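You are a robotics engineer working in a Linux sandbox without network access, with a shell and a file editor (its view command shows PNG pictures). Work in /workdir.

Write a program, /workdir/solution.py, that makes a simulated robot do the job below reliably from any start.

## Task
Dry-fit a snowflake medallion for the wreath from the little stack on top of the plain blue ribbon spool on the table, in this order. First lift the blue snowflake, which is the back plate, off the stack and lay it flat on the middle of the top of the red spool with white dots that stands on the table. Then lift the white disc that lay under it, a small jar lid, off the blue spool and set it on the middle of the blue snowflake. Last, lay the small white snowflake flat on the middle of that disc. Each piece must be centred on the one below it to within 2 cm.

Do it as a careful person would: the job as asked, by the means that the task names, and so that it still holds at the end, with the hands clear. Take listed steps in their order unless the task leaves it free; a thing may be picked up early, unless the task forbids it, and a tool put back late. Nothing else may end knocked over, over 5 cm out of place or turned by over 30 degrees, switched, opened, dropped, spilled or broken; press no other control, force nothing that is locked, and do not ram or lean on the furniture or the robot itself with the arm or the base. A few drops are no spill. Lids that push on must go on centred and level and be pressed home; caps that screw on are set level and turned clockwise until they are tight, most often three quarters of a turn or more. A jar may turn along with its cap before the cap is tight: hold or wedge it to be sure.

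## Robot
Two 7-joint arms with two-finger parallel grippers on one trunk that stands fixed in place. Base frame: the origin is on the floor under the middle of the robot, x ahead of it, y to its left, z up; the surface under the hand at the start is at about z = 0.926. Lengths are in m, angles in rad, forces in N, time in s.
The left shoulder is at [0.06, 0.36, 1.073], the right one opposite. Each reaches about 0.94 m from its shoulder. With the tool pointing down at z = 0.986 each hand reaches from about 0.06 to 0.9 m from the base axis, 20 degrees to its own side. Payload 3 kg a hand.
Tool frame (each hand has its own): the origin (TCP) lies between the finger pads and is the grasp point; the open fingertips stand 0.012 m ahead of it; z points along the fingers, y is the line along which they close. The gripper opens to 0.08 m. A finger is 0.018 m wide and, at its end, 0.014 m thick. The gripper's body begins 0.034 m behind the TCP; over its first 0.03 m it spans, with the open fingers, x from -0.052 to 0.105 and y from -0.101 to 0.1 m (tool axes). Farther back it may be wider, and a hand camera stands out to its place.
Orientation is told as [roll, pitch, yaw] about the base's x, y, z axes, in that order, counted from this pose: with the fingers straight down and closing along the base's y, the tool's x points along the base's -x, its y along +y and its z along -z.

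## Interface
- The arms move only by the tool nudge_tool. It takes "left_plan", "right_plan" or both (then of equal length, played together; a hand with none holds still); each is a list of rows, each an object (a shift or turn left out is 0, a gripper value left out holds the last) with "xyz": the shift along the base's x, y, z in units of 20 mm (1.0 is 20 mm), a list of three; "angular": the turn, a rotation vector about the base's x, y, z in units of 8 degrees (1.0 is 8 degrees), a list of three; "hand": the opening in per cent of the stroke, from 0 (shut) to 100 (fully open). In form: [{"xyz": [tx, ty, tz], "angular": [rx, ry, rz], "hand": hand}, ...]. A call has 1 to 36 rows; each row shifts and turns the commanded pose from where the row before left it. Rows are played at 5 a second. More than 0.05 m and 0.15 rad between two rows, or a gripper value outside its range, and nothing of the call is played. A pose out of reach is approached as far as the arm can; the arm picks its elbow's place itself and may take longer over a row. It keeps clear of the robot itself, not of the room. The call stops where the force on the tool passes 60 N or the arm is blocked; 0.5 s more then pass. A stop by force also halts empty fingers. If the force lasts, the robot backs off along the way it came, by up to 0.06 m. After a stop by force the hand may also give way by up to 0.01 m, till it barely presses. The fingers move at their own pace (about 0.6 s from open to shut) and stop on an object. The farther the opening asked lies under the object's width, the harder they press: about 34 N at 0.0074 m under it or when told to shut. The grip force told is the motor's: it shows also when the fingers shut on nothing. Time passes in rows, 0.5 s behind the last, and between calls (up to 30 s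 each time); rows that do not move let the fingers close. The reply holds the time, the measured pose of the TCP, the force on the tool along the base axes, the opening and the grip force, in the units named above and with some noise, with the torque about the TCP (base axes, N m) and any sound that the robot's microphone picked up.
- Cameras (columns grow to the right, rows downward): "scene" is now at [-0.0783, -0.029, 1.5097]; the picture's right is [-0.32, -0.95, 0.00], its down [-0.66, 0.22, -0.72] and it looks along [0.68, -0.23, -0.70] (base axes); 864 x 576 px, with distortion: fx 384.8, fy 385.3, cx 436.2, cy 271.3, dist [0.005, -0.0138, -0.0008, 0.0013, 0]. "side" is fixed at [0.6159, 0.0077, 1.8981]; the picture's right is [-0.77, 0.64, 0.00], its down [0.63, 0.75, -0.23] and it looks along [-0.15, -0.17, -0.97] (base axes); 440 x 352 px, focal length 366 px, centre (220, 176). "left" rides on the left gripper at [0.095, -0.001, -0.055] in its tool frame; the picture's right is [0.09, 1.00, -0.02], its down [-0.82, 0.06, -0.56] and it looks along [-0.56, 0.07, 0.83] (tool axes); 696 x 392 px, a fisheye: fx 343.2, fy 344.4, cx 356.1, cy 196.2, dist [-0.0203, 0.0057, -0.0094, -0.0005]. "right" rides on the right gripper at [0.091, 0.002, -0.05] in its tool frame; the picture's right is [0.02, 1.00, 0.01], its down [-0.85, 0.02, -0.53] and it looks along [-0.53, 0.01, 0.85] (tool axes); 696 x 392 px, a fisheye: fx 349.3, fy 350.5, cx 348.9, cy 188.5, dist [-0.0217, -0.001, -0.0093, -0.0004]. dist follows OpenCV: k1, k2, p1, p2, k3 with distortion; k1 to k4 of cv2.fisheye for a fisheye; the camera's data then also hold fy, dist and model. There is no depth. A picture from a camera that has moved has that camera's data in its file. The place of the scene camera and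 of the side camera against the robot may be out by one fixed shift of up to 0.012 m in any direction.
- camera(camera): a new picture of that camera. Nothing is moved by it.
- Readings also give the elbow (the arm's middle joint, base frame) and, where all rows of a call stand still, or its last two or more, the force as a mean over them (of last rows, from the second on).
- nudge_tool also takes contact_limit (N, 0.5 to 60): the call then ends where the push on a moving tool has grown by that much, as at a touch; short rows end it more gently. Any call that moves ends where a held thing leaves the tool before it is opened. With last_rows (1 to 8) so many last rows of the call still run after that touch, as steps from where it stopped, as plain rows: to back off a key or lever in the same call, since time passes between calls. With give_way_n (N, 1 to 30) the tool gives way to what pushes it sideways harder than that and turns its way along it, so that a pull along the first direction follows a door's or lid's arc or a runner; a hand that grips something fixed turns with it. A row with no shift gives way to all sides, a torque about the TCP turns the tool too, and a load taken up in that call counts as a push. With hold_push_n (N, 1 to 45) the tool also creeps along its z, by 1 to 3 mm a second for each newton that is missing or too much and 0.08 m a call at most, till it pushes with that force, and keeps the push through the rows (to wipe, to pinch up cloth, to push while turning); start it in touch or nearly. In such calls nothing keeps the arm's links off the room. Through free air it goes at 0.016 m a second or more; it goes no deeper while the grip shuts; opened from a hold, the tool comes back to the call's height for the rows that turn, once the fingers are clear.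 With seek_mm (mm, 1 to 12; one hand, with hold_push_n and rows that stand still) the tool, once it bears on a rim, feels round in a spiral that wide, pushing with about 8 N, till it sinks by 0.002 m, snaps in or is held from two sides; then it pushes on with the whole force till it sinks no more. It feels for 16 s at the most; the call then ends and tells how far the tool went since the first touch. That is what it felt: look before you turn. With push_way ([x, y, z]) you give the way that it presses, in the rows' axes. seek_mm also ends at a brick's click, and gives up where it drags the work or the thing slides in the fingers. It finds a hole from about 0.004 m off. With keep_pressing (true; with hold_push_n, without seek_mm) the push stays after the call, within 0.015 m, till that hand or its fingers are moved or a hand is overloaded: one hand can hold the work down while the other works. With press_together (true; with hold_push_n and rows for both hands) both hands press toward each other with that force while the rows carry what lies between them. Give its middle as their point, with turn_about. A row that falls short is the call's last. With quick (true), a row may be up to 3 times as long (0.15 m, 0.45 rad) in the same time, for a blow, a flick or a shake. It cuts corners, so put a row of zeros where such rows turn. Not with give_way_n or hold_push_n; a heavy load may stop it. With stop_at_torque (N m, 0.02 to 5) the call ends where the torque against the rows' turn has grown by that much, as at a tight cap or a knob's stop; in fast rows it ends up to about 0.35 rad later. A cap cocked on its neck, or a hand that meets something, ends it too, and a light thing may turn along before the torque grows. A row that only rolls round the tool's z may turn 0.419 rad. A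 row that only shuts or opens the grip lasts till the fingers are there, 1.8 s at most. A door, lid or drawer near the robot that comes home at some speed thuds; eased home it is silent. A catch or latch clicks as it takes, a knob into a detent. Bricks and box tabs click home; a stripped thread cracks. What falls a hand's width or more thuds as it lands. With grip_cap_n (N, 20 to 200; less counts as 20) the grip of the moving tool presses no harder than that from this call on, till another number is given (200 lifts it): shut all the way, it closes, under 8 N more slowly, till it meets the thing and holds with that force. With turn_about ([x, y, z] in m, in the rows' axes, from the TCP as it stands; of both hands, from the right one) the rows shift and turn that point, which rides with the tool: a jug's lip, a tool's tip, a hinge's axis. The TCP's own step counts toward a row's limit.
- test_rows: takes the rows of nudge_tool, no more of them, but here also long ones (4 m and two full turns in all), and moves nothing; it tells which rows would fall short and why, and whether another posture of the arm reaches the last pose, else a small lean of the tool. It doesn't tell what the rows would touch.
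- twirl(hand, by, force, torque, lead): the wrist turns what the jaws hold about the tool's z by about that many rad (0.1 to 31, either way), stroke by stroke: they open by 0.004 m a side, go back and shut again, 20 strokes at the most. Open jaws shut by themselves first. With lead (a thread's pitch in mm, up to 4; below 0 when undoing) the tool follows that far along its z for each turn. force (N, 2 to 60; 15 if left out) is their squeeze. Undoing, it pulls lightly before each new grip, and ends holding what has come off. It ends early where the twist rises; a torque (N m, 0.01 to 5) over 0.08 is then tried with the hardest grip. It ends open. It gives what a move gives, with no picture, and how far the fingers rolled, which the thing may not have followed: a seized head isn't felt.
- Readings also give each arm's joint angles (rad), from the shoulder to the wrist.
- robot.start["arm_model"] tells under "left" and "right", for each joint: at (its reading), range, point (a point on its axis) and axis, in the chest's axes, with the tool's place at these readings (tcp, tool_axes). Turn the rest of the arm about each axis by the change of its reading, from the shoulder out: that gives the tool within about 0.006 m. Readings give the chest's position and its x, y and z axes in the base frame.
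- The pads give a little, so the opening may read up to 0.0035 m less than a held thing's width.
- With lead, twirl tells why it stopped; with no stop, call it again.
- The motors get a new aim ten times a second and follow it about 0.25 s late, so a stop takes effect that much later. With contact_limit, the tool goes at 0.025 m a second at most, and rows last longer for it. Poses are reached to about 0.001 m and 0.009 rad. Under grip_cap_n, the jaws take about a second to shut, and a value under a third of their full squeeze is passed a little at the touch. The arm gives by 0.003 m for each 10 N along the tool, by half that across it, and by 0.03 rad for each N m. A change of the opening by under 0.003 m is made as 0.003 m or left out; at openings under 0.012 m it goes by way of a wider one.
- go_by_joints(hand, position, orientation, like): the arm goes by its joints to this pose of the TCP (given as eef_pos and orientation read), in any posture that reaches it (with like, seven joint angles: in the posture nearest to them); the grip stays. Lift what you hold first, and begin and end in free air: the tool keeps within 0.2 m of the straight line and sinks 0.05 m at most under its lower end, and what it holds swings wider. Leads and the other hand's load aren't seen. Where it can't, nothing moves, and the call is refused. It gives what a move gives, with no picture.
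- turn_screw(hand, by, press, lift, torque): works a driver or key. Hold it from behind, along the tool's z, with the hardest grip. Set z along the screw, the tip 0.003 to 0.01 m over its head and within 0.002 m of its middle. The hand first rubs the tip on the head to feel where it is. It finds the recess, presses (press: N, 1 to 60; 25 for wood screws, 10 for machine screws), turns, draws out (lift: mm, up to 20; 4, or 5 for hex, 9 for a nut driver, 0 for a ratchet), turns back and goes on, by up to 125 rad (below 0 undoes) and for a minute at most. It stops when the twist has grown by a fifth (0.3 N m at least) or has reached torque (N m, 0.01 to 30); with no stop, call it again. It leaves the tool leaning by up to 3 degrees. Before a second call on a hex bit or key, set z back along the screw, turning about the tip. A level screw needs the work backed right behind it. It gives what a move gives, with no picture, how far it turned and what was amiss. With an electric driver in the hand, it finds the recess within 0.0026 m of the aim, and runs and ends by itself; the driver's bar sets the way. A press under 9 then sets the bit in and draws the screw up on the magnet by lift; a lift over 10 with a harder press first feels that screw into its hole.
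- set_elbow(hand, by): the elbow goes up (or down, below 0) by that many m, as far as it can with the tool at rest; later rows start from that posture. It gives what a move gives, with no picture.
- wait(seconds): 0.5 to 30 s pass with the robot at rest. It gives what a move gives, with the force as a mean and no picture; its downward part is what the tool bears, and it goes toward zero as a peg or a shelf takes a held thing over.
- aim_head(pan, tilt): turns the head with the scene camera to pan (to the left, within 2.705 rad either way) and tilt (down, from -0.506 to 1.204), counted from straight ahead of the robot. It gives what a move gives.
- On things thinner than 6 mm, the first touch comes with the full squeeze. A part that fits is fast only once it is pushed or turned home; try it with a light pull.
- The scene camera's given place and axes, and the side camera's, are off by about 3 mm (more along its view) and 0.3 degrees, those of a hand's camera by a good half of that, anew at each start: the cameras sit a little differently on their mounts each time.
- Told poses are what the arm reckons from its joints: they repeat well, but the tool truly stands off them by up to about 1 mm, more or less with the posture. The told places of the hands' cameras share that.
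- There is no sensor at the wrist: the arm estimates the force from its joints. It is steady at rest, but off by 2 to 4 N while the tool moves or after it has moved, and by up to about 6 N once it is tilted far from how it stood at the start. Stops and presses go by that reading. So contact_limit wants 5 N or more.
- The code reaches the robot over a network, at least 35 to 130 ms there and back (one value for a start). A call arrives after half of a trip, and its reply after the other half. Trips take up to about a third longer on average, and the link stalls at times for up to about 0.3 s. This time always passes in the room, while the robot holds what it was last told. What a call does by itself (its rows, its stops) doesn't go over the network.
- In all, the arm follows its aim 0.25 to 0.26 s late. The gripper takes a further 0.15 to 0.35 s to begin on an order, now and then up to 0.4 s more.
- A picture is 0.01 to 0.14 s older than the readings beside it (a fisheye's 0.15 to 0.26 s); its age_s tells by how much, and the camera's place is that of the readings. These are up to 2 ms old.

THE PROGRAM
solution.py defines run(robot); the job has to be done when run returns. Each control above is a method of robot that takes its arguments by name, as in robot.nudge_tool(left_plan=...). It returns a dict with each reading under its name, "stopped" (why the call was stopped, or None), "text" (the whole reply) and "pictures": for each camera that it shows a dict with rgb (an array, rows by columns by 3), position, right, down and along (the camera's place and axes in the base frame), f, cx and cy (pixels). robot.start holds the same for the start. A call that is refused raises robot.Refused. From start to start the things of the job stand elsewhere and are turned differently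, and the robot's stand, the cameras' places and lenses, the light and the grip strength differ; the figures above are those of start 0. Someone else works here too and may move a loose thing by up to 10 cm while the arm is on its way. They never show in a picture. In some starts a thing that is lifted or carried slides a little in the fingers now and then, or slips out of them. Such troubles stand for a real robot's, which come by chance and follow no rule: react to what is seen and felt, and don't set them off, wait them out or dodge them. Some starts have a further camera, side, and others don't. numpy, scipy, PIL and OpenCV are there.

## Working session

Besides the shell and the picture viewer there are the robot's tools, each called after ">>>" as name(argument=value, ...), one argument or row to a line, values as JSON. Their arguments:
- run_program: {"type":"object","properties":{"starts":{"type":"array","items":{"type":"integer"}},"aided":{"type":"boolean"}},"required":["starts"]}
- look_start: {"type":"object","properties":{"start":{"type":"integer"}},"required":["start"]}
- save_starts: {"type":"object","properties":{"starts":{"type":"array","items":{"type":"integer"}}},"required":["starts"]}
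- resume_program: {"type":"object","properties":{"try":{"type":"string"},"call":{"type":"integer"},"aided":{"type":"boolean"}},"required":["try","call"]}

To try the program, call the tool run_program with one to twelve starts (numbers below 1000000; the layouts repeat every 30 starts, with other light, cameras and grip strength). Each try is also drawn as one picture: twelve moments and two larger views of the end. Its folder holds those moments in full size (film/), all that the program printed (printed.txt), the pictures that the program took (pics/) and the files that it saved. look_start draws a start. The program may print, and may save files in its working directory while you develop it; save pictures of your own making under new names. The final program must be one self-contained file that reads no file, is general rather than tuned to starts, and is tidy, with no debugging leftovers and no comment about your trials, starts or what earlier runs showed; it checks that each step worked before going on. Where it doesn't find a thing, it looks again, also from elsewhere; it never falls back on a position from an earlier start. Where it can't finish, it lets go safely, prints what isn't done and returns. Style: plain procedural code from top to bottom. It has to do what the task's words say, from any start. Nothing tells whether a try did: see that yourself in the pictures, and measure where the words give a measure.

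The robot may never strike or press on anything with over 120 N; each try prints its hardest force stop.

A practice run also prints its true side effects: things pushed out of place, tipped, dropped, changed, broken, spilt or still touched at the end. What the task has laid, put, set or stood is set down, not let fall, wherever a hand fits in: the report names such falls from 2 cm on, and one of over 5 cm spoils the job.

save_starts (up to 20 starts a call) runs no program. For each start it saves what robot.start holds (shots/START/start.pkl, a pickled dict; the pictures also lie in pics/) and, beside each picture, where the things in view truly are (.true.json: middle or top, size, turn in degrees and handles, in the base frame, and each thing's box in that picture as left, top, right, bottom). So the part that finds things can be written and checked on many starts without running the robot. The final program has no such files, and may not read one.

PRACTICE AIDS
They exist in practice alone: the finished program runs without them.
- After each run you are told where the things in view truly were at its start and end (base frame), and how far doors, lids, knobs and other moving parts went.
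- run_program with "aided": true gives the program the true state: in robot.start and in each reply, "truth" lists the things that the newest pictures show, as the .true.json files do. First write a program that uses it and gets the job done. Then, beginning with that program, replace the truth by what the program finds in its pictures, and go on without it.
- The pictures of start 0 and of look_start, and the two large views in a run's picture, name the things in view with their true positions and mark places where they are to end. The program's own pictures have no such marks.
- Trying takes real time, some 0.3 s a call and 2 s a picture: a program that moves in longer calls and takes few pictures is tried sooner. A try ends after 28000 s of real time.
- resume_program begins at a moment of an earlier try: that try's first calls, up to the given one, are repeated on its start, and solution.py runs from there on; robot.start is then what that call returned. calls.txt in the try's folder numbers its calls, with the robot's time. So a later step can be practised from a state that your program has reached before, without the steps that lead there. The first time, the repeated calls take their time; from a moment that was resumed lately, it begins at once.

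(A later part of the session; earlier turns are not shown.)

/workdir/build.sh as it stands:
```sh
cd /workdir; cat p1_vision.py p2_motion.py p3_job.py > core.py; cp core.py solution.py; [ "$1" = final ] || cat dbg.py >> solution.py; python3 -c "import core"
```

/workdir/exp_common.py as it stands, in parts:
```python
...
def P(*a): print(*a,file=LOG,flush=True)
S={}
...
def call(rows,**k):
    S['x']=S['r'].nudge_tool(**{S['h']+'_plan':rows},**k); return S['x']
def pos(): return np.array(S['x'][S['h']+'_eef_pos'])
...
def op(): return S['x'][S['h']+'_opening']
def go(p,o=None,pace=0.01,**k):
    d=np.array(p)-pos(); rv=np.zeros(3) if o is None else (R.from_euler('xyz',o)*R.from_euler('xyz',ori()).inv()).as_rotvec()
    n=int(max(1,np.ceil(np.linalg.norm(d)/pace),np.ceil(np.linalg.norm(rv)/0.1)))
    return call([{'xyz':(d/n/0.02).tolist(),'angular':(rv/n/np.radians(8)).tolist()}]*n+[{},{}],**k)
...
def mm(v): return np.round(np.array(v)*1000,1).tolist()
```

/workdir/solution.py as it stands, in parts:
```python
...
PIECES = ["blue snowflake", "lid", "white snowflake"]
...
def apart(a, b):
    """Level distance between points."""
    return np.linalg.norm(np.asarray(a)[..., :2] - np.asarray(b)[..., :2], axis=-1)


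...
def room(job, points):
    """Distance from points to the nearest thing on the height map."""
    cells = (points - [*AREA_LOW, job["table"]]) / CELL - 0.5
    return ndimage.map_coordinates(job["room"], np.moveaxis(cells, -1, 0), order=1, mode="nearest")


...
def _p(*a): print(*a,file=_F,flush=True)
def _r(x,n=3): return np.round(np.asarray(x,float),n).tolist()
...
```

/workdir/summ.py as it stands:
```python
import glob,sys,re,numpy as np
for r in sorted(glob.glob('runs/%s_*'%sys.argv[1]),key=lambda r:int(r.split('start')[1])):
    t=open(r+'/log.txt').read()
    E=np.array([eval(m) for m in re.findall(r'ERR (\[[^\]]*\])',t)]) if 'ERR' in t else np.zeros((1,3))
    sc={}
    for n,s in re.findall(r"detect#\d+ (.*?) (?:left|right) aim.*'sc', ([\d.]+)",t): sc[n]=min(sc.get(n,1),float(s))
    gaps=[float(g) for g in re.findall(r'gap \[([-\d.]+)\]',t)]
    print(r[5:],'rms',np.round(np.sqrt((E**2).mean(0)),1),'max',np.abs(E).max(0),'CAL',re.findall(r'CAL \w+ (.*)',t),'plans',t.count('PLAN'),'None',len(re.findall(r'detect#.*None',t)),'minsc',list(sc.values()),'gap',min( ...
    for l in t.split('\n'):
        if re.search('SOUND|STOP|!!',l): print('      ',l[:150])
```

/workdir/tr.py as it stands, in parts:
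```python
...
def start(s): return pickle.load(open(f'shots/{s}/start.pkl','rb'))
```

```bash
cd /workdir && python3 summ.py 033; for s in 22 28; do echo == $s; cut -c1-200 runs/033_start$s/log.txt | tail -n +14; done; grep -h -E "held|stays" runs/033_start{7,12,5,9}/log.txt
```

```text
033_start5 rms [0.5 0.6 1.2] max [1.  0.9 2. ] CAL ['[0.2, -0.9, 0.1]', '[2.5, 3.3, 1.0]'] plans 3 None 0 minsc [0.67, 0.68, 0.73, 0.95, 0.68] gap 0.022
033_start7 rms [0.5 0.4 0.8] max [1.  0.8 1.7] CAL ['[0.4, 0.9, 0.2]', '[1.0, 3.4, 0.7]'] plans 3 None 0 minsc [0.66, 0.57, 0.74, 0.97, 0.84] gap 0.08
033_start9 rms [0.4 1.  1. ] max [0.6 1.7 1.6] CAL ['[-0.3, 0.8, -0.2]', '[0.5, 4.0, 0.3]'] plans 3 None 0 minsc [0.72, 0.5, 0.7, 0.96, 0.65] gap 0.066
033_start12 rms [0.4 1.4 1.6] max [1.  2.1 2.8] CAL ['[1.7, -0.2, 0.7]', '[0.8, 0.8, 0.3]'] plans 3 None 0 minsc [0.87, 0.93, 0.62, 0.95, 0.73] gap 0.043
033_start22 rms [0.4 0.9 1.2] max [0.9 1.3 2. ] CAL ['[0.5, 0.3, 0.4]', '[2.1, 1.7, 1.4]'] plans 4 None 0 minsc [0.69, 0.64, 0.71, 0.98, 0.77] gap 0.171
         STOP 165.6 stopped in row 13 (left hand): the held thing left the tool; the commanded pose is now the measured one
         !! travel the white snowflake slipped out of the fingers
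         !! place the white snowflake slipped out of the fingers
033_start28 rms [0.5 0.4 1.5] max [0.7 0.8 2.6] CAL ['[0.2, -2.2, 0.1]', '[0.5, 3.8, 0.2]'] plans 4 None 0 minsc [0.48, 0.67, 0.7, 0.84, 0.81] gap 0.044
         !! pick the lid is no longer where it was measured
== 22
94.0 detect#7 blue snowflake left aim [0.613, 0.004, 1.03] ([0.613, 0.0043, 1.0267], 'r', 0.0353, 'sc', 0.79, 2, 'slope', [0.0, 0.0]) ERR [0.0, -0.7, -1.3] -0.2 tilt 0
94.0 detect#8 red spool left aim [0.613, 0.004, 1.026] ([0.6128, 0.004, 1.0226], 'r', 0.0526, 'sc', 0.89, 2, 'slope', [0.0, 0.0]) ERR [-0.2, -0.0, -1.9] 0.1 tilt 0
100.2 detect#9 lid left aim [0.626, 0.207, 1.04] ([0.6261, 0.2069, 1.037], 'r', 0.0246, 'sc', 0.98, 2, 'slope', [0.0, 0.0]) ERR [-0.9, -1.1, -0.5] -0.4 tilt 0
100.2 PLAN lid left [0.626, 0.207, 1.041, -0.262, 0.0] gap/work/strain [0.215, -0.012, 0.0]
   shift#10 lid  [-0.1, -0.1, 0.0]
   lower False z [0.6263, 0.2064, 1.0411, -0.263, -0.002] z-expected mm 0.1 F [0.5, -1.1, 0.4] gap [0.215]
   grip 0.049 31.6 z 1.0409
   lower False z [0.6133, 0.0043, 1.0476, -0.256, -0.002] z-expected mm 1.2 F [0.4, -0.6, -0.4] gap [0.171]
   shift#11 spool held [1.0, -0.5, 0.0]
   stays#12 True [0.56, 0.08]
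133.2 detect#13 lid left aim [0.613, 0.004, 1.039] ([0.6138, 0.004, 1.0407], 'r', 0.0245, 'sc', 0.98, 2, 'slope', [0.0, 0.0]) ERR [-0.2, -1.0, -0.8] -0.5 tilt 0
133.2 detect#14 red spool left aim [0.613, 0.004, 1.023] ([0.6126, 0.0038, 1.0236], 'r', 0.0524, 'sc', 0.89, 2, 'slope', [0.0, 0.0]) ERR [-0.4, -0.2, -0.9] -0.1 tilt 0
   hints white snowflake [[0.368, -0.04, 0.953], [0.704, -0.494, 0.953], [0.859, -0.15, 0.953]]
141.7 detect#15 white snowflake left aim [0.368, -0.04, 0.953] ([0.3681, -0.0419, 0.9509], 'r', 0.0354, 'sc', 0.91, 2, 'slope', [0.0, 0.0]) ERR [0.1, 0.1, -0.1] -0.1 tilt 0
141.7 PLAN white snowflake left [0.368, -0.042, 0.956, -1.381, 0.0] gap/work/strain [0.237, -0.019, 0.0]
   shift#16 flake  [-0.1, -0.3, 0.0]
   lower True z [0.3675, -0.0419, 0.9592, -1.387, 0.002] z-expected mm 0.6 F [0.2, -1.9, 2.6] gap [0.236]
   lower True z [0.3687, -0.042, 0.9594, -1.379, -0.007] z-expected mm 0.8 F [0.2, -1.0, 2.6] gap [0.236]
   grip 0.0558 31.9 z 0.9594
  STOP 165.6 stopped in row 13 (left hand): the held thing left the tool; the commanded pose is now the measured one
  !! travel the white snowflake slipped out of the fingers
  !! place the white snowflake slipped out of the fingers
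172.6 detect#17 white snowflake left aim [0.518, -0.045, 0.952] ([0.5339, -0.006, 0.9525], 'r', 0.0352, 'sc', 0.91, 2, 'slope', [0.0, 0.0]) ERR [-0.1, -1.0, -0.5] -0.3 tilt 2
177.2 detect#18 white snowflake left aim [0.534, -0.006, 0.952] ([0.5339, -0.0062, 0.9517], 'r', 0.0355, 'sc', 0.9, 2, 'slope', [0.0, 0.0]) ERR [-0.1, -1.2, -1.3] -0.0 tilt 2
177.2 PLAN white snowflake left [0.533, -0.006, 0.955, -3.531, 0.2] gap/work/strain [0.173, -0.022, 0.335]
   shift#19 flake  [0.1, -0.1, 0.0]
   lower True z [0.5326, -0.0061, 0.9628, -3.5312, 0.201] z-expected mm 1.8 F [-0.7, -1.1, 0.6] gap [0.172]
   lower True z [0.5336, -0.0059, 0.9619, -3.5312, 0.195] z-expected mm 0.9 F [-0.2, -1.6, 0.9] gap [0.172]
   grip 0.0561 31.4 z 0.9617
   lower False z [0.6134, 0.0045, 1.0587, -3.5312, 0.198] z-expected mm 1.0 F [-1.5, 2.0, 0.1] gap [0.185]
   shift#20 spool held [1.0, 0.7, 0.0]
   stays#21 True [0.74, -0.0]
215.6 detect#22 white snowflake left aim [0.614, 0.004, 1.045] ([0.6145, 0.0038, 1.0457], 'r', 0.0356, 'sc', 0.77, 2, 'slope', [0.0, 0.0]) ERR [-0.5, -0.2, -0.3] 0.1 tilt 0
215.6 detect#23 red spool left aim [0.613, 0.004, 1.024] ([0.6136, 0.0038, 1.0238], 'r', 0.0523, 'sc', 0.69, 2, 'slope', [0.0, 0.0]) ERR [-0.4, -1.2, -0.7] -0.2 tilt 0
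real 300 cpu 31
== 28
   elbow off 0.101 [0.6, -0.23, 1.06, -3.38, 0.6] [0.27, 0.8, 0.9, 1.35, -1.21, 0.99, -1.93]
   elbow off 0.098 [0.66, -0.18, 1.05, -3.38, 0.4] [0.2, 0.89, 0.94, 1.19, -1.02, 1.12, -2.2]
112.0 detect#7 blue snowflake left aim [0.677, -0.256, 0.972] ([0.6766, -0.2543, 0.9714], 'r', 0.0343, 'sc', 0.78, 2, 'slope', [0.0, 0.0]) ERR [-0.4, 0.7, -2.6] -0.7 tilt 0
112.0 detect#8 red spool left aim [0.677, -0.256, 0.968] ([0.6764, -0.2559, 0.9673], 'r', 0.0512, 'sc', 0.61, 2, 'slope', [0.0, 0.0]) ERR [-0.6, 0.1, -1.7] -0.8 tilt 0
   elbow off 0.092 [0.59, 0.0, 1.08, -3.14, 0.4] [-0.53, 0.36, 1.26, 1.95, -0.78, 0.89, -2.03]
   elbow off 0.116 [0.64, 0.0, 1.1, -3.14, 0.0] [-0.24, 0.69, 1.12, 1.41, -0.62, 1.42, -2.26]
117.9 detect#9 lid left aim [0.651, 0.008, 0.985] ([0.6516, 0.0083, 0.9812], 'r', 0.024, 'sc', 0.96, 2, 'slope', [0.0, 0.0]) ERR [-0.4, 0.3, -0.8] -0.5 tilt 0
117.9 PLAN lid right [0.652, 0.008, 0.985, 0.524, 0.0] gap/work/strain [0.093, -0.012, 0.0]
   elbow off 0.124 [0.45, 0.53, 1.32, 0.0, 0.0] [-1.46, -0.53, 0.71, 1.78, 0.35, 1.78, -0.74]
   elbow off 0.091 [0.65, 0.01, 1.03, 0.52, 0.0] [-0.06, 0.66, 0.83, 1.46, -0.5, 1.24, 0.3]
   shift#10 lid  [-7.7, -3.7, 0.0]
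  !! pick the lid is no longer where it was measured
   elbow off 0.119 [0.69, 0.06, 1.08, 0.86, 0.4] [-2.13, -0.93, 1.92, 1.15, 1.16, 1.83, 0.88]
   elbow off 0.162 [0.67, 0.01, 1.09, 0.86, 0.0] [-1.81, -0.99, 1.71, 1.28, 0.98, 1.62, 0.95]
147.0 detect#11 lid left aim [0.652, 0.008, 0.981] ([0.6516, 0.0083, 0.9827], 'r', 0.0241, 'sc', 0.96, 2, 'slope', [0.0, 0.0]) ERR [-0.4, 0.3, 0.7] -0.4 tilt 0
147.0 PLAN lid right [0.652, 0.008, 0.987, 0.524, 0.0] gap/work/strain [0.094, -0.012, 0.0]
   elbow off 0.109 [0.45, 0.53, 1.32, 0.0, 0.0] [-1.36, -0.5, 0.66, 1.78, 0.3, 1.76, -0.7]
   elbow off 0.097 [0.65, 0.01, 1.03, 0.52, 0.0] [-0.09, 0.68, 0.87, 1.46, -0.52, 1.25, 0.32]
   shift#12 lid  [2.9, 1.3, 0.0]
   lower False z [0.6512, 0.0084, 0.9876, 0.527, -0.005] z-expected mm 0.9 F [-0.4, 0.1, -1.8] gap [0.094]
   grip 0.0482 21.0 z 0.9877
   elbow off 0.123 [0.68, -0.25, 1.03, 1.57, -0.0] [-0.81, 0.55, 1.14, 1.8, -0.54, 1.15, -1.06]
   lower False z [0.677, -0.254, 0.9933, 1.582, 0.0] z-expected mm 1.7 F [2.7, 0.3, -1.5] gap [0.047]
   shift#13 spool held [1.2, 0.0, 0.0]
   stays#14 True [0.72, 0.05]
   elbow off 0.149 [0.45, -0.53, 1.32, 0.0, 0.0] [-2.38, 0.6, 2.37, 1.77, -0.41, 1.8, -0.02]
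   elbow off 0.094 [0.6, -0.23, 1.07, -3.38, 0.6] [-1.69, -0.74, 2.35, 1.42, 0.2, 0.66, -2.57]
201.3 detect#15 lid left aim [0.677, -0.254, 0.984] ([0.6763, -0.254, 0.9868], 'r', 0.0242, 'sc', 0.84, 2, 'slope', [0.0, 0.0]) ERR [-0.7, -0.0, 0.8] -0.3 tilt 0
201.3 detect#16 red spool left aim [0.676, -0.256, 0.967] ([0.6766, -0.2564, 0.9712], 'r', 0.0509, 'sc', 0.52, 2, 'slope', [0.0, 0.0]) ERR [-0.4, -0.4, 2.2] -1.1 tilt 0
   hints white snowflake [[0.432, 0.059, 0.905], [0.812, -0.382, 0.905], [0.76, -0.379, 0.905]]
   elbow off 0.16 [0.39, 0.04, 0.99, -2.88, 0.6] [-0.26, -0.54, 1.17, 2.66, -0.13, 0.46, -1.85]
212.5 detect#17 white snowflake left aim [0.432, 0.059, 0.905] ([0.4304, 0.0571, 0.9019], 'r', 0.0343, 'sc', 0.89, 2, 'slope', [0.0, 0.0]) ERR [0.4, 0.1, 0.9] -0.7 tilt 0
212.5 PLAN white snowflake right [0.43, 0.057, 0.907, 1.241, 0.0] gap/work/strain [0.209, -0.02, 0.021]
   shift#18 flake  [0.4, 1.2, 0.0]
   lower True z [0.43, 0.0571, 0.9089, 1.236, -0.002] z-expected mm -0.9 F [2.5, 0.9, -0.3] gap [0.207]
   lower True z [0.4311, 0.057, 0.9092, 1.244, 0.0] z-expected mm -0.6 F [1.8, 0.9, -1.1] gap [0.207]
   grip 0.0554 20.3 z 0.9092
   lower False z [0.6766, -0.2545, 1.003, 1.592, 0.003] z-expected mm 0.9 F [-2.1, 1.0, 0.1] gap [0.053]
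   shift#19 spool held [2.0, -1.0, 0.0]
   stays#20 True [0.47, -0.01]
   elbow off 0.145 [0.45, -0.53, 1.32, 0.0, 0.0] [-2.39, 0.59, 2.38, 1.77, -0.41, 1.8, -0.02]
275.3 detect#21 white snowflake left aim [0.676, -0.254, 0.992] ([0.6748, -0.2542, 0.9876], 'r', 0.0348, 'sc', 0.81, 2, 'slope', [0.0, 0.0]) ERR [-0.2, 0.8, -2.4] -0.2 tilt 0
275.3 detect#22 red spool left aim [0.677, -0.256, 0.971] ([0.6765, -0.2559, 0.9676], 'r', 0.0511, 'sc', 0.48, 2, 'slope', [0.0, 0.0]) ERR [-0.5, 0.1, -1.4] -0.9 tilt 0
real 296 cpu 29
   shift#5 spool held [-0.7, 0.0, 0.0]
   stays#6 True [0.77, -0.01]
   shift#11 spool held [-0.1, 0.2, 0.0]
   stays#12 True [0.57, 0.09]
   shift#17 spool held [0.3, 0.2, 0.0]
   stays#18 True [0.61, 0.05]
   shift#6 spool held [1.6, -0.2, 0.0]
   stays#7 True [0.84, -0.02]
   shift#12 spool held [0.9, -0.7, 0.0]
   stays#13 True [0.48, 0.1]
   shift#18 spool held [-0.1, -0.1, 0.0]
   stays#19 True [0.72, -0.03]
   shift#5 spool held [-1.2, 1.4, 0.0]
   stays#6 True [0.77, -0.02]
   shift#11 spool held [-0.7, 1.3, 0.0]
   stays#12 True [0.53, -0.02]
   shift#17 spool held [0.9, 0.5, 0.0]
   stays#18 True [0.76, 0.01]
   shift#5 spool held [-1.2, 1.2, 0.0]
   stays#6 True [0.79, 0.02]
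   shift#11 spool held [-0.3, 0.3, 0.0]
   stays#12 True [0.61, 0.08]
   shift#17 spool held [0.3, 1.9, 0.0]
   stays#18 True [0.68, -0.01]
```

```bash
cd /workdir && cat exp_common.py | head -80; cat harness.py | head -60; sed -n 92,108p runs/033_start22/calls.txt | cut -c1-220; grep -B6 -A2 "left the tool" runs/01[12]_*/log.txt | cut -c1-200
```

```text
import numpy as np
from scipy.spatial.transform import Rotation as R
LOG=open('log.txt','w')
def P(*a): print(*a,file=LOG,flush=True)
S={}
def T(name):
    for t in S['x'].get('truth') or []:
        if t['name']==name: return t
def C(name): return np.array(T(name)['centre'])
def call(rows,**k):
    S['x']=S['r'].nudge_tool(**{S['h']+'_plan':rows},**k); return S['x']
def pos(): return np.array(S['x'][S['h']+'_eef_pos'])
def ori(): return np.array(S['x'][S['h']+'_orientation'])
def op(): return S['x'][S['h']+'_opening']
def go(p,o=None,pace=0.01,**k):
    d=np.array(p)-pos(); rv=np.zeros(3) if o is None else (R.from_euler('xyz',o)*R.from_euler('xyz',ori()).inv()).as_rotvec()
    n=int(max(1,np.ceil(np.linalg.norm(d)/pace),np.ceil(np.linalg.norm(rv)/0.1)))
    return call([{'xyz':(d/n/0.02).tolist(),'angular':(rv/n/np.radians(8)).tolist()}]*n+[{},{}],**k)
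def hand(w,then=None,F=35):
    ws=[*np.arange(op()-0.0032,w,-0.0032),w]
    return call([{'hand':float(min(100,v/0.0008))} for v in ws+[w if then is None else then]*3],grip_cap_n=F)
def mm(v): return np.round(np.array(v)*1000,1).tolist()

def _mini(robot,hand):
    robot=_Spy(robot); now=robot.wait(seconds=0.5); cam=robot.camera(camera=hand)['pictures'][hand]; now=robot.wait(seconds=0.5)
    S=_T['spare dotted ribbon spool']; top=S['centre'][2]+S['size'][2]/2
    axes=Rotation.from_euler("xyz", now[hand + "_orientation"]).as_matrix() * [-1, 1, -1]
    job={'robot':robot,'now':now,'hand':hand,'held':'lid','things':{'red spool':{'at':np.array([*S['centre'][:2],top]),'radius':S['size'][0]/2}},'white':{},'radius':{},
      'shoulder':{h:np.array([0.06,0.36*s,1.073]) for h,s in SIDE.items()},'twist range':{h:(-2.9,2.9) for h in SIDE},'mount error':{h:np.zeros(3) for h in SIDE},
      'mount':{hand:((cam["position"] - np.array(now[hand + "_eef_pos"])) @ axes,np.array([cam["right"], cam["down"], cam["along"]]) @ axes)},
      'table':top-S['size'][2],'floor':top-S['size'][2],'room':np.ones((5,5,5))}
    return job
def run(robot):
    job=_mini(robot,'right'); let_go(job,'right'); _pk.dump(_LOG,open('log.pkl','wb'))
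92 154.4 s nudge_tool
93 156.9 s nudge_tool
94 158.5 s nudge_tool
95 160.9 s nudge_tool
96 162.6 s nudge_tool
97 165.6 s nudge_tool
98 167.3 s nudge_tool
99 169.1 s nudge_tool
100 170.7 s nudge_tool
101 170.8 s camera
102 172.6 s nudge_tool
103 172.6 s camera
104 175.4 s nudge_tool
105 175.4 s camera
106 177.2 s nudge_tool
107 177.3 s camera
108 183.1 s nudge_tool
runs/011_start20/log.txt-   hints white snowflake [[0.483, 0.145, 0.823], [0.758, 0.15, 0.899], [0.63, -0.099, 0.823]]
runs/011_start20/log.txt-187.1 detect#25 white snowflake left aim [0.483, 0.145, 0.823] ([0.4818, 0.1467, 0.8246], 'r', 0.0321, 'sc', 0.88, 2, 'slope', [0.0, 0.0]) ERR [-1.2, 0.7, 3.6] 0.1 tilt 0
runs/011_start20/log.txt-187.1 PLAN white snowflake right [0.482, 0.147, 0.83, 1.481, 0.0] gap/work/strain [0.039, -0.015, 0.0]
runs/011_start20/log.txt-   shift#26 flake  [-0.0, -5.0, 0.0]
runs/011_start20/log.txt-   lower False z [0.4822, 0.1465, 0.8297, 1.48, -0.004] z-expected mm -3.8 F [-0.7, 1.8, 3.0] gap [0.038]
runs/011_start20/log.txt-   grip 0.0508 28.0 z 0.8297
runs/011_start20/log.txt:  STOP 210.8 stopped in row 7 (right hand): the held thing left the tool; the commanded pose is now the measured one
runs/011_start20/log.txt:  !! travel the right hand was stopped on its way: stopped in row 7 (right hand): the held thing left the tool; the commanded pose is now the measured one
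runs/011_start20/log.txt:  !! place the right hand was stopped on its way: stopped in row 7 (right hand): the held thing left the tool; the commanded pose is now the measured one
runs/011_start20/log.txt-  !! travel the white snowflake slipped out of the fingers
runs/011_start20/log.txt-  !! put_aside the white snowflake slipped out of the fingers
--
runs/011_start20/log.txt-   grip 0.0508 27.9 z 0.8308
runs/011_start20/log.txt-   shift#30 spool held [0.7, -0.6, 0.0]
runs/011_start20/log.txt-   shift#31 flake held [-0.9, 1.3, 0.0]
runs/011_start20/log.txt-   lower False z [0.7206, -0.0338, 0.9119, 1.25, -0.002] z-expected mm -7.1 F [-0.3, 1.6, 3.4] gap [0.16]
runs/011_start20/log.txt-  !! place there is nothing under the white snowflake where its seat should be
runs/011_start20/log.txt-  SOUND 254.1 heard: thud
runs/011_start20/log.txt:  STOP 254.1 stopped in row 8 (right hand): the held thing left the tool; the commanded pose is now the measured one
runs/011_start20/log.txt:  !! travel the right hand was stopped on its way: stopped in row 8 (right hand): the held thing left the tool; the commanded pose is now the measured one
runs/011_start20/log.txt:  !! put_aside the right hand was stopped on its way: stopped in row 8 (right hand): the held thing left the tool; the commanded pose is now the measured one
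runs/011_start20/log.txt-270.0 detect#32 white snowflake right aim [0.592, -0.006, 0.848] ([0.6055, -0.0244, 0.8193], 'r', 0.0322, 'sc', 0.85, 2, 'slope', [0.0, 0.0]) ERR [-0.5, -0.4, -2.7] 0.2 tilt 2
runs/011_start20/log.txt-270.0 PLAN white snowflake right [0.606, -0.024, 0.824, 0.114, 0.0] gap/work/strain [0.121, -0.02, 0.087]
--
runs/011_start20/log.txt-   lower True z [0.6058, -0.0239, 0.8298, 0.112, 0.005] z-expected mm -3.7 F [0.6, 1.7, 0.7] gap [0.121]
runs/011_start20/log.txt-   grip 0.0508 27.8 z 0.8307
runs/011_start20/log.txt-   shift#34 spool held [1.8, 0.1, 0.0]
runs/011_start20/log.txt-   shift#35 flake held [1.0, 0.3, 0.0]
runs/011_start20/log.txt-   lower False z [0.7205, -0.0347, 0.9113, 0.117, -0.002] z-expected mm -6.9 F [0.3, 1.2, 4.4] gap [0.154]
runs/011_start20/log.txt-  !! place there is nothing under the white snowflake where its seat should be
runs/011_start20/log.txt:  STOP 304.4 stopped in row 22 (right hand): the held thing left the tool; the commanded pose is now the measured one
runs/011_start20/log.txt-  !! lower the white snowflake slipped out of the fingers
runs/011_start20/log.txt-  !! put_aside the white snowflake slipped out of the fingers
--
runs/011_start9/log.txt-   hints white snowflake [[0.539, -0.129, 0.843], [0.602, -0.102, 0.843], [0.607, 0.093, 0.843]]
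runs/011_start9/log.txt-167.8 detect#22 white snowflake left aim [0.539, -0.129, 0.843] ([0.5338, -0.1234, 0.8405], 'r', 0.0329, 'sc', 0.88, 2, 'slope', [0.0, 0.0]) ERR [-1.2, 3.6, 0.5] -0.1 tilt 0
runs/011_start9/log.txt-167.8 PLAN white snowflake right [0.534, -0.123, 0.846, 0.633, 0.0] gap/work/strain [0.074, -0.019, 0.457]
runs/011_start9/log.txt-   shift#23 flake  [1.2, -4.3, 0.0]
runs/011_start9/log.txt-   lower True z [0.5345, -0.1237, 0.8488, 0.633, 0.005] z-expected mm -4.8 F [-0.6, -1.2, 1.4] gap [0.074]
runs/011_start9/log.txt-   grip 0.0522 31.0 z 0.8496
runs/011_start9/log.txt:  STOP 192.2 stopped in row 8 (right hand): the held thing left the tool; the commanded pose is now the measured one
runs/011_start9/log.txt:  !! travel the right hand was stopped on its way: stopped in row 8 (right hand): the held thing left the tool; the commanded pose is now the measured one
runs/011_start9/log.txt:  !! place the right hand was stopped on its way: stopped in row 8 (right hand): the held thing left the tool; the commanded pose is now the measured one
runs/011_start9/log.txt-  !! travel the white snowflake slipped out of the fingers
runs/011_start9/log.txt-  !! put_aside the white snowflake slipped out of the fingers
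--
runs/012_start5/log.txt-148.5 detect#13 white snowflake left aim [0.539, -0.242, 0.885] ([0.5383, -0.2429, 0.8866], 'r', 0.0343, 'sc', 0.92, 2, 'slope', [0.0, 0.0]) ERR [0.3, 1.1, 1.6] -0.7 tilt 0
runs/012_start5/log.txt-148.5 PLAN white snowflake right [0.529, -0.228, 0.891, -0.994, 0.0] gap/work/strain [0.027, -0.015, 0.315]
runs/012_start5/log.txt-   shift#14 flake  [-1.0, -0.0, 0.0]
runs/012_start5/log.txt-   lower True z [0.5292, -0.2284, 0.8941, -1.0, 0.0] z-expected mm -1.6 F [-0.1, -0.5, 1.8] gap [0.022]
runs/012_start5/log.txt-   lower True z [0.5283, -0.2282, 0.894, -0.991, 0.0] z-expected mm -1.7 F [1.0, -0.6, 0.0] gap [0.022]
runs/012_start5/log.txt-   grip 0.0585 41.3 z 0.8939
runs/012_start5/log.txt:  STOP 179.1 stopped in row 3 (right hand): the held thing left the tool; the commanded pose is now the measured one
runs/012_start5/log.txt-  !! travel the white snowflake slipped out of the fingers
runs/012_start5/log.txt-  !! place the white snowflake slipped out of the fingers
```

```bash
cd /workdir && cat > exp_wf.py <<'E'
import pickle
N='white snowflake ornament'
def snap(tag):
    x=S['r'].camera(camera=S['h']); t=[q for q in x.get('truth') or [] if q['name']==N]
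    P(tag,S['x']['time_s'],'op',op(),'F',S['x'][S['h']+'_grip_force'],S['x']['stopped'], (mm(np.array(t[0]['centre'])-pos()),{k:v for k,v in t[0].items() if k in('tilt','turn','yaw','size')}) if t else None)
def run(robot):
    S.update(r=robot,h='left',x=robot.start)
    snap('gripped')
    p=pos()
    go(p+[0,0,0.035]); snap('lifted')
    for i in range(8):
        call([{}]*5); snap('hold')
    for i in range(4):
        go(p+[0,0.06,0.10],pace=0.02); snap('moved')
        go(p+[0,0,0.035],pace=0.02); snap('back')
E
cat exp_common.py exp_wf.py > solution.py
```

```text
(no output)
```

>>> resume_program(
  try="033_start22",
  call=95,
  aided=true,
)

```text
start 22: the program ran to its end; ended at 191 s after 35 calls; force stops 0; side effects: none; picture: runs/034_start22/film.png
truly, at the start (base frame, m): blue snowflake ornament middle [0.627, 0.208, 1.04], turned -83.0 degrees; spare dotted ribbon spool middle [0.613, 0.004, 0.987], turned -19.0 degrees; white jar lid middle [0.627, 0.208, 1.031], turned -83.0 degrees; white snowflake ornament middle [0.368, -0.042, 0.949], turned -79.0 degrees; spare plain ribbon spool middle [0.627, 0.208, 0.987], turned -83.0 degrees
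truly, at the end (base frame, m): blue snowflake ornament middle [0.613, 0.005, 1.026], turned -83.0 degrees; spare dotted ribbon spool middle [0.613, 0.004, 0.987], turned -19.0 degrees; white jar lid middle [0.614, 0.005, 1.035], turned -85.0 degrees; white snowflake ornament middle [0.362, 0.027, 0.949], turned -79.0 degrees; spare plain ribbon spool middle [0.627, 0.208, 0.987], turned -83.0 degrees
```

```bash
cd /workdir && cat runs/034_start22/log.txt | cut -c1-220
```

```text
gripped 160.9 op 0.0558 F 31.2 None ([0.2, -0.5, -10.5], {'size': [0.071, 0.062, 0.004], 'yaw': -79.0, 'tilt': 0})
lifted 162.7 op 0.0558 F 31.7 None ([0.5, -0.5, -10.5], {'size': [0.071, 0.062, 0.004], 'yaw': -79.0, 'tilt': 0})
hold 164.3 op 0.0558 F 31.9 None ([0.5, -0.5, -10.4], {'size': [0.071, 0.062, 0.004], 'yaw': -79.0, 'tilt': 0})
hold 165.9 op 0.0558 F 31.4 None ([0.5, -0.5, -10.4], {'size': [0.071, 0.062, 0.004], 'yaw': -79.0, 'tilt': 0})
hold 167.5 op 0.0558 F 31.6 None ([0.5, -0.5, -10.4], {'size': [0.071, 0.062, 0.004], 'yaw': -79.0, 'tilt': 0})
hold 169.2 op 0.0558 F 31.5 None ([0.5, -0.5, -10.4], {'size': [0.071, 0.062, 0.004], 'yaw': -79.0, 'tilt': 0})
hold 170.8 op 0.0558 F 32.1 None ([0.5, -0.5, -10.4], {'size': [0.071, 0.062, 0.004], 'yaw': -79.0, 'tilt': 0})
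hold 172.4 op 0.0558 F 31.4 None ([0.5, -0.5, -10.4], {'size': [0.071, 0.062, 0.004], 'yaw': -79.0, 'tilt': 0})
hold 174.0 op 0.0558 F 31.9 None ([0.5, -0.5, -10.4], {'size': [0.071, 0.062, 0.004], 'yaw': -79.0, 'tilt': 0})
hold 175.6 op 0.0558 F 32.1 None ([0.5, -0.5, -10.4], {'size': [0.071, 0.062, 0.004], 'yaw': -79.0, 'tilt': 0})
moved 177.6 op 0.0558 F 31.4 None ([0.2, -0.9, -9.8], {'size': [0.071, 0.062, 0.004], 'yaw': -79.0, 'tilt': 0})
back 179.7 op 0.0558 F 31.6 None ([0.2, -0.3, -9.9], {'size': [0.071, 0.062, 0.004], 'yaw': -79.0, 'tilt': 0})
moved 181.3 op 0.0323 F 0.1 stopped in row 5 (left hand): the held thing left the tool; the commanded pose is now the measured one ([-6.4, 17.8, -100.5], {'size': [0.071, 0.062, 0.004], 'yaw': -79.0, 'tilt': 0})
back 183.1 op 0.0 F 41.1 None ([-6.6, 68.4, -45.2], {'size': [0.071, 0.062, 0.004], 'yaw': -79.0, 'tilt': 0})
moved 185.1 op 0.0 F 41.6 None ([-6.4, 9.0, -110.6], {'size': [0.071, 0.062, 0.004], 'yaw': -79.0, 'tilt': 0})
back 187.1 op 0.0 F 41.0 None ([-7.6, 68.1, -45.6], {'size': [0.071, 0.062, 0.004], 'yaw': -79.0, 'tilt': 0})
moved 189.1 op 0.0 F 41.5 None ([-6.7, 9.0, -111.0], {'size': [0.071, 0.062, 0.004], 'yaw': -79.0, 'tilt': 0})
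back 191.2 op 0.0 F 41.4 None ([-6.8, 67.9, -45.1], {'size': [0.071, 0.062, 0.004], 'yaw': -79.0, 'tilt': 0})
```

```bash
cd /workdir && cat > sim_move.py <<'E'

# ---- test of the reaction to moved things: the stored places are shifted
_rng=[None]; _seen=set()
def _vec(job):
    if _rng[0] is None: _rng[0]=np.random.default_rng(int(abs(job['robot'].start['left_eef_pos'][0])*1e4))
    a=_rng[0].uniform(0,6.283); return np.array([np.cos(a),np.sin(a),0])*_rng[0].uniform(0.015,0.10)
_pick0=pick
def pick(job,name):
    if ('pick',name) not in _seen:
        _seen.add(('pick',name)); T=job['things']
        for _ in range(50):
            d=_vec(job)
            on=apart(T[name]['at'],T['blue spool']['at'])<0.03
            if apart(T[name]['at']+d,T['red spool']['at'])>0.11 and (on or apart(T[name]['at']+d,T['blue spool']['at'])>0.09) and room(job,(T[name]['at']+d+[0,0,0.03])[None])[0]>0.06: break
        if on: T['blue spool']['at']=T['blue spool']['at']+d
        T[name]['at']=T[name]['at']+d; job['aim']=job['aim']+d
        _p('!! SHIFT',name,on,_r(d))
    return _pick0(job,name)
_place0=place
def place(job,name,hand,gripped):
    if ('place',name) not in _seen:
        _seen.add(('place',name)); T=job['things']
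        for _ in range(50):
            d=_vec(job)
            if apart(T['red spool']['at']+d,T['blue spool']['at'])>0.11 and room(job,(T['red spool']['at']+d)[None])[0]>0.06: break
        for n in ['red spool']+PIECES[:PIECES.index(name)]: T[n]['at']=T[n]['at']+d
        _p('!! SHIFT red spool',name,_r(d))
    return _place0(job,name,hand,gripped)
E
bash build.sh; cat sim_move.py >> solution.py; python3 -c "import ast;ast.parse(open('solution.py').read())"
```

```text
(no output)
```

>>> run_program(
  starts=[0,1,4,6,8,13],
  aided=true,
)

```text
start 0: the program ran to its end; ended at 440 s after 235 calls; force stops 0; side effects: kit jar/cap was dropped, not set down; snowflake was dropped, not set down; picture: runs/035_start0/film.png
truly, at the start (base frame, m): blue snowflake ornament middle [0.677, 0.076, 1.016], turned -95.0 degrees; spare dotted ribbon spool middle [0.757, -0.113, 0.965], turned -5.0 degrees; white jar lid middle [0.677, 0.076, 1.008], turned -95.0 degrees; white snowflake ornament middle [0.458, -0.315, 0.928], turned -175.0 degrees; spare plain ribbon spool middle [0.677, 0.076, 0.965], turned -95.0 degrees; red hat mesh square middle [0.687, -0.458, 0.955], its own corners [[0.548, -0.404, 0.994], [0.545, -0.491, 1.01], [0.826, -0.507, 1.013], [0.829, -0.413, 0.995]], 54% lying open; funnel middle [0.413, -0.534, 0.993], turned 127.0 degrees
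truly, at the end (base frame, m): blue snowflake ornament middle [0.76, -0.112, 1.003], turned -96.0 degrees; spare dotted ribbon spool middle [0.76, -0.111, 0.965], turned -6.0 degrees; white jar lid middle [0.762, -0.113, 1.012], turned 28.0 degrees; white snowflake ornament middle [0.762, -0.113, 1.021], turned 156.0 degrees; funnel middle [0.413, -0.534, 0.993], turned 127.0 degrees
truly, parts that move: wire clip jaw turns from 0 (shut) to 30 (open) degrees: -0 at the start, -0 to -0 on the way, -0 at the end; wire clip jaw turns from 0 (shut) to 30 (open) degrees: -0 at the start, -0 to -0 on the way, -0 at the end; wire clip jaw turns from 0 (shut) to 30 (open) degrees: -0 at the start, -0 to -0 on the way, -0 at the end
Trying again: the blue snowflake is no longer where it was measured
Trying again: the lid is no longer where it was measured
Trying again: the lid slipped out of the fingers
Trying again: the white snowflake is no longer where it was measured
Trying again: the white snowflake slipped out of the fingers
The medallion is stacked.

start 1: the program ran to its end; ended at 410 s after 222 calls; force stops 0; side effects: none; picture: runs/035_start1/film.png
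truly, at the start (base frame, m): blue snowflake ornament middle [0.648, 0.163, 1.036], turned -86.0 degrees; spare dotted ribbon spool middle [0.768, -0.022, 0.983], turned 119.0 degrees; white jar lid middle [0.648, 0.163, 1.028], turned -86.0 degrees; white snowflake ornament middle [0.427, 0.086, 0.946], turned -128.0 degrees; spare plain ribbon spool middle [0.648, 0.163, 0.983], turned -86.0 degrees; cutting mat middle [0.875, 0.285, 0.945], turned -86.0 degrees; wire clip jaw middle [0.741, 0.576, 0.957], turned to -0.0 degrees (shut 0.0, open 30.0); red hat mesh square middle [0.738, -0.36, 0.972], its own corners [[0.593, -0.328, 1.011], [0.603, -0.414, 1.027], [0.882, -0.387, 1.029], [0.871, -0.294, 1.012]], 55% lying open; wire clip middle [0.749, 0.579, 0.958], turned -98.0 degrees; wire clip middle [0.739, 0.6, 0.952], turned 77.0 degrees; wire clip jaw middle [0.748, 0.602, 0.952], turned to -0.0 degrees (shut 0.0, open 30.0); zip tie middle [0.908, 0.186, 0.975]; left mouse button middle [0.688, 0.654, 0.972], slid to -0.0 (shut 0.0, open 0.001); wire clip middle [0.783, 0.61, 0.952], turned 71.0 degrees; wire clip middle [0.761, 0.622, 0.952], turned 80.0 degrees; scroll wheel middle [0.68, 0.667, 0.968], turned to 0.0 degrees (shut 0.0, open 360.0)
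truly, at the end (base frame, m): blue snowflake ornament middle [0.772, -0.022, 1.023], turned -95.0 degrees; spare dotted ribbon spool middle [0.771, -0.023, 0.983], turned 120.0 degrees; white jar lid middle [0.772, -0.021, 1.032], turned -95.0 degrees; white snowflake ornament middle [0.771, -0.025, 1.041], turned 133.0 degrees
truly, parts that move: wire clip jaw turns from 0 (shut) to 30 (open) degrees: -0 at the start, -0 to -0 on the way, -0 at the end; wire clip jaw turns from 0 (shut) to 30 (open) degrees: -0 at the start, -0 to -0 on the way, -0 at the end; left mouse button slides from 0 (shut) to 1 (open) mm: -0 at the start, -0 to -0 on the way, -0 at the end; scroll wheel turns from 0 (shut) to 360 (open) degrees: 0 at the start, 0 to 0 on the way, 0 at the end
Trying again: the blue snowflake is no longer where it was measured
Trying again: the lid is no longer where it was measured
Trying again: the white snowflake is no longer where it was measured
Trying again: the white snowflake slipped out of the fingers
Trying again: the white snowflake slipped out of the fingers
The medallion is stacked.

start 4: the program ran to its end; ended at 406 s after 219 calls; force stops 0; side effects: none; picture: runs/035_start4/film.png
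truly, at the start (base frame, m): blue snowflake ornament middle [0.692, 0.133, 0.972], turned -91.0 degrees; spare dotted ribbon spool middle [0.728, -0.085, 0.923], turned 168.0 degrees; white jar lid middle [0.692, 0.133, 0.964], turned -91.0 degrees; white snowflake ornament middle [0.422, -0.126, 0.888], turned 129.0 degrees; glue bottle middle [0.52, -0.269, 0.976], turned -173.0 degrees; spare plain ribbon spool middle [0.692, 0.133, 0.923], turned -91.0 degrees; red hat mesh square middle [0.732, -0.374, 0.914], its own corners [[0.596, -0.331, 0.951], [0.599, -0.414, 0.966], [0.867, -0.413, 0.969], [0.865, -0.323, 0.952]], 54% lying open; wire clip jaw middle [0.817, 0.52, 0.899], turned to -0.0 degrees (shut 0.0, open 30.0); wire clip middle [0.826, 0.521, 0.9], turned -104.0 degrees; left mouse button middle [0.772, 0.597, 0.913], slid to -0.0 (shut 0.0, open 0.001); wire clip middle [0.817, 0.543, 0.894], turned 72.0 degrees; wire clip jaw middle [0.826, 0.544, 0.894], turned to -0.0 degrees (shut 0.0, open 30.0); cutting mat middle [0.92, 0.23, 0.887], turned -91.0 degrees; scroll wheel middle [0.766, 0.611, 0.91], turned to 0.0 degrees (shut 0.0, open 360.0); right mouse button middle [0.77, 0.626, 0.913], slid to -0.0 (shut 0.0, open 0.001); wire clip middle [0.841, 0.562, 0.894], turned 74.0 degrees
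truly, at the end (base frame, m): blue snowflake ornament middle [0.73, -0.088, 0.96], turned -102.0 degrees; spare dotted ribbon spool middle [0.731, -0.088, 0.923], turned 168.0 degrees; white jar lid middle [0.724, -0.09, 0.968], turned -112.0 degrees; white snowflake ornament middle [0.724, -0.09, 0.976], turned 153.0 degrees
truly, parts that move: wire clip jaw turns from 0 (shut) to 30 (open) degrees: -0 at the start, -0 to -0 on the way, -0 at the end; left mouse button slides from 0 (shut) to 1 (open) mm: -0 at the start, -0 to -0 on the way, -0 at the end; wire clip jaw turns from 0 (shut) to 30 (open) degrees: -0 at the start, -0 to -0 on the way, -0 at the end; scroll wheel turns from 0 (shut) to 360 (open) degrees: 0 at the start, 0 to 0 on the way, 0 at the end; right mouse button slides from 0 (shut) to 1 (open) mm: -0 at the start, -0 to -0 on the way, -0 at the end
Trying again: the blue snowflake is no longer where it was measured
Trying again: the lid is no longer where it was measured
Trying again: the white snowflake is no longer where it was measured
Trying again: the fingers didn't close on the white snowflake
The medallion is stacked.

start 6: the program ran to its end; ended at 307 s after 175 calls; force stops 0; side effects: none; picture: runs/035_start6/film.png
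truly, at the start (base frame, m): blue snowflake ornament middle [0.665, 0.092, 0.918], turned -90.0 degrees; spare dotted ribbon spool middle [0.655, -0.187, 0.872], turned -177.0 degrees; white jar lid middle [0.665, 0.092, 0.911], turned -90.0 degrees; white snowflake ornament middle [0.36, -0.098, 0.839], turned -152.0 degrees; funnel middle [0.482, -0.367, 0.898], turned -111.0 degrees; red hat mesh square middle [0.716, -0.384, 0.863], its own corners [[0.587, -0.347, 0.898], [0.592, -0.425, 0.913], [0.844, -0.417, 0.915], [0.84, -0.333, 0.899]], 54% lying open; spare plain ribbon spool middle [0.665, 0.092, 0.872], turned -90.0 degrees; mesh petal middle [0.9, -0.086, 0.863], its own corners [[0.902, -0.01, 0.858], [0.889, -0.158, 0.867], [0.899, -0.159, 0.873], [0.909, -0.011, 0.858]], 61% lying open; mesh square middle [0.756, -0.553, 0.863], its own corners [[0.625, -0.525, 0.898], [0.635, -0.602, 0.913], [0.886, -0.577, 0.915], [0.876, -0.493, 0.899]], 54% lying open; mesh petal middle [0.929, -0.132, 0.865], its own corners [[0.919, -0.072, 0.868], [0.927, -0.206, 0.867], [0.94, -0.205, 0.873], [0.932, -0.071, 0.874]], 62% lying open; wire clip jaw middle [0.772, 0.461, 0.847], turned to -0.0 degrees (shut 0.0, open 30.0); wire clip middle [0.779, 0.462, 0.851], turned -104.0 degrees; mesh petal middle [0.968, -0.176, 0.853], its own corners [[0.944, -0.114, 0.859], [0.981, -0.256, 0.855], [0.994, -0.252, 0.858], [0.957, -0.111, 0.863]], 66% lying open; left mouse button middle [0.731, 0.533, 0.861], slid to -0.0 (shut 0.0, open 0.001)
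truly, at the end (base frame, m): blue snowflake ornament middle [0.654, -0.188, 0.907], turned -90.0 degrees; spare dotted ribbon spool middle [0.655, -0.187, 0.872], turned -177.0 degrees; white jar lid middle [0.653, -0.188, 0.915], turned -91.0 degrees; white snowflake ornament middle [0.653, -0.189, 0.922], turned -152.0 degrees; funnel middle [0.482, -0.367, 0.898], turned -111.0 degrees
truly, parts that move: wire clip jaw turns from 0 (shut) to 30 (open) degrees: -0 at the start, -0 to -0 on the way, -0 at the end; left mouse button slides from 0 (shut) to 1 (open) mm: -0 at the start, -0 to -0 on the way, -0 at the end
Trying again: the blue snowflake is no longer where it was measured
Trying again: the lid is no longer where it was measured
Trying again: the white snowflake is no longer where it was measured
The medallion is stacked.

start 8: the program ran to its end; ended at 336 s after 179 calls; force stops 0; side effects: none; picture: runs/035_start8/film.png
truly, at the start (base frame, m): blue snowflake ornament middle [0.67, 0.071, 1.004], turned -90.0 degrees; spare dotted ribbon spool middle [0.732, -0.074, 0.954], turned -52.0 degrees; white jar lid middle [0.67, 0.071, 0.996], turned -90.0 degrees; white snowflake ornament middle [0.483, -0.019, 0.918], turned -41.0 degrees; spare plain ribbon spool middle [0.67, 0.071, 0.954], turned -90.0 degrees; wire clip jaw middle [0.788, 0.475, 0.928], turned to -0.0 degrees (shut 0.0, open 30.0); wire clip middle [0.797, 0.476, 0.93], turned -102.0 degrees; left mouse button middle [0.739, 0.553, 0.942], slid to -0.0 (shut 0.0, open 0.001); wire clip middle [0.788, 0.498, 0.923], turned 73.0 degrees; wire clip jaw middle [0.797, 0.499, 0.923], turned to -0.0 degrees (shut 0.0, open 30.0); scroll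 wheel middle [0.732, 0.567, 0.939], turned to 0.0 degrees (shut 0.0, open 360.0); cutting mat middle [0.902, 0.178, 0.916], turned -90.0 degrees; right mouse button middle [0.736, 0.583, 0.942], slid to -0.0 (shut 0.0, open 0.001); wire clip middle [0.812, 0.518, 0.923], turned 76.0 degrees; red hat mesh square middle [0.725, -0.451, 0.944], its own corners [[0.584, -0.411, 0.982], [0.589, -0.496, 0.998], [0.866, -0.487, 1.001], [0.861, -0.395, 0.983]], 54% lying open; wire clip jaw middle [0.821, 0.52, 0.923], turned to -0.0 degrees (shut 0.0, open 30.0)
truly, at the end (base frame, m): blue snowflake ornament middle [0.732, -0.074, 0.992], turned -90.0 degrees; spare dotted ribbon spool middle [0.732, -0.074, 0.954], turned -52.0 degrees; white jar lid middle [0.732, -0.072, 1.0], turned -90.0 degrees; white snowflake ornament middle [0.732, -0.073, 1.009], turned -41.0 degrees
truly, parts that move: wire clip jaw turns from 0 (shut) to 30 (open) degrees: -0 at the start, -0 to -0 on the way, -0 at the end; left mouse button slides from 0 (shut) to 1 (open) mm: -0 at the start, -0 to -0 on the way, -0 at the end; wire clip jaw turns from 0 (shut) to 30 (open) degrees: -0 at the start, -0 to -0 on the way, -0 at the end; scroll wheel turns from 0 (shut) to 360 (open) degrees: 0 at the start, 0 to 0 on the way, 0 at the end; right mouse button slides from 0 (shut) to 1 (open) mm: -0 at the start, -0 to -0 on the way, -0 at the end; wire clip jaw turns from 0 (shut) to 30 (open) degrees: -0 at the start, -0 to -0 on the way, -0 at the end
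Trying again: the blue snowflake is no longer where it was measured
Trying again: the lid is no longer where it was measured
Trying again: the white snowflake is no longer where it was measured
The medallion is stacked.

start 13: the program ran to its end; ended at 553 s after 280 calls; force stops 0; side effects: snowflake was dropped, not set down; picture: runs/035_start13/film.png
truly, at the start (base frame, m): blue snowflake ornament middle [0.7, 0.145, 0.918], turned -90.0 degrees; spare dotted ribbon spool middle [0.788, -0.11, 0.871], turned 54.0 degrees; white jar lid middle [0.7, 0.145, 0.91], turned -90.0 degrees; white snowflake ornament middle [0.55, -0.059, 0.839], turned 174.0 degrees; white mesh roll middle [0.556, 0.201, 0.968], turned -159.0 degrees; spare plain ribbon spool middle [0.7, 0.145, 0.871], turned -90.0 degrees; red hat mesh square middle [0.749, -0.331, 0.863], its own corners [[0.621, -0.294, 0.897], [0.625, -0.371, 0.912], [0.877, -0.364, 0.914], [0.873, -0.281, 0.898]], 54% lying open
truly, at the end (base frame, m): blue snowflake ornament middle [0.787, -0.108, 0.906], turned -56.0 degrees; spare dotted ribbon spool middle [0.787, -0.113, 0.871], turned 54.0 degrees; white jar lid middle [0.788, -0.109, 0.914], turned -145.0 degrees; white snowflake ornament middle [0.781, -0.106, 0.921], turned 16.0 degrees
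Trying again: the blue snowflake is no longer where it was measured
Trying again: no clear way for the left hand
Trying again: the blue snowflake slipped out of the fingers
Trying again: the lid is no longer where it was measured
Trying again: the red spool is out of the left hand's reach
Trying again: the lid slipped out of the fingers
Trying again: the white snowflake is no longer where it was measured
Trying again: the white snowflake slipped out of the fingers
Trying again: the white snowflake slipped out of the fingers
The medallion is stacked.
```

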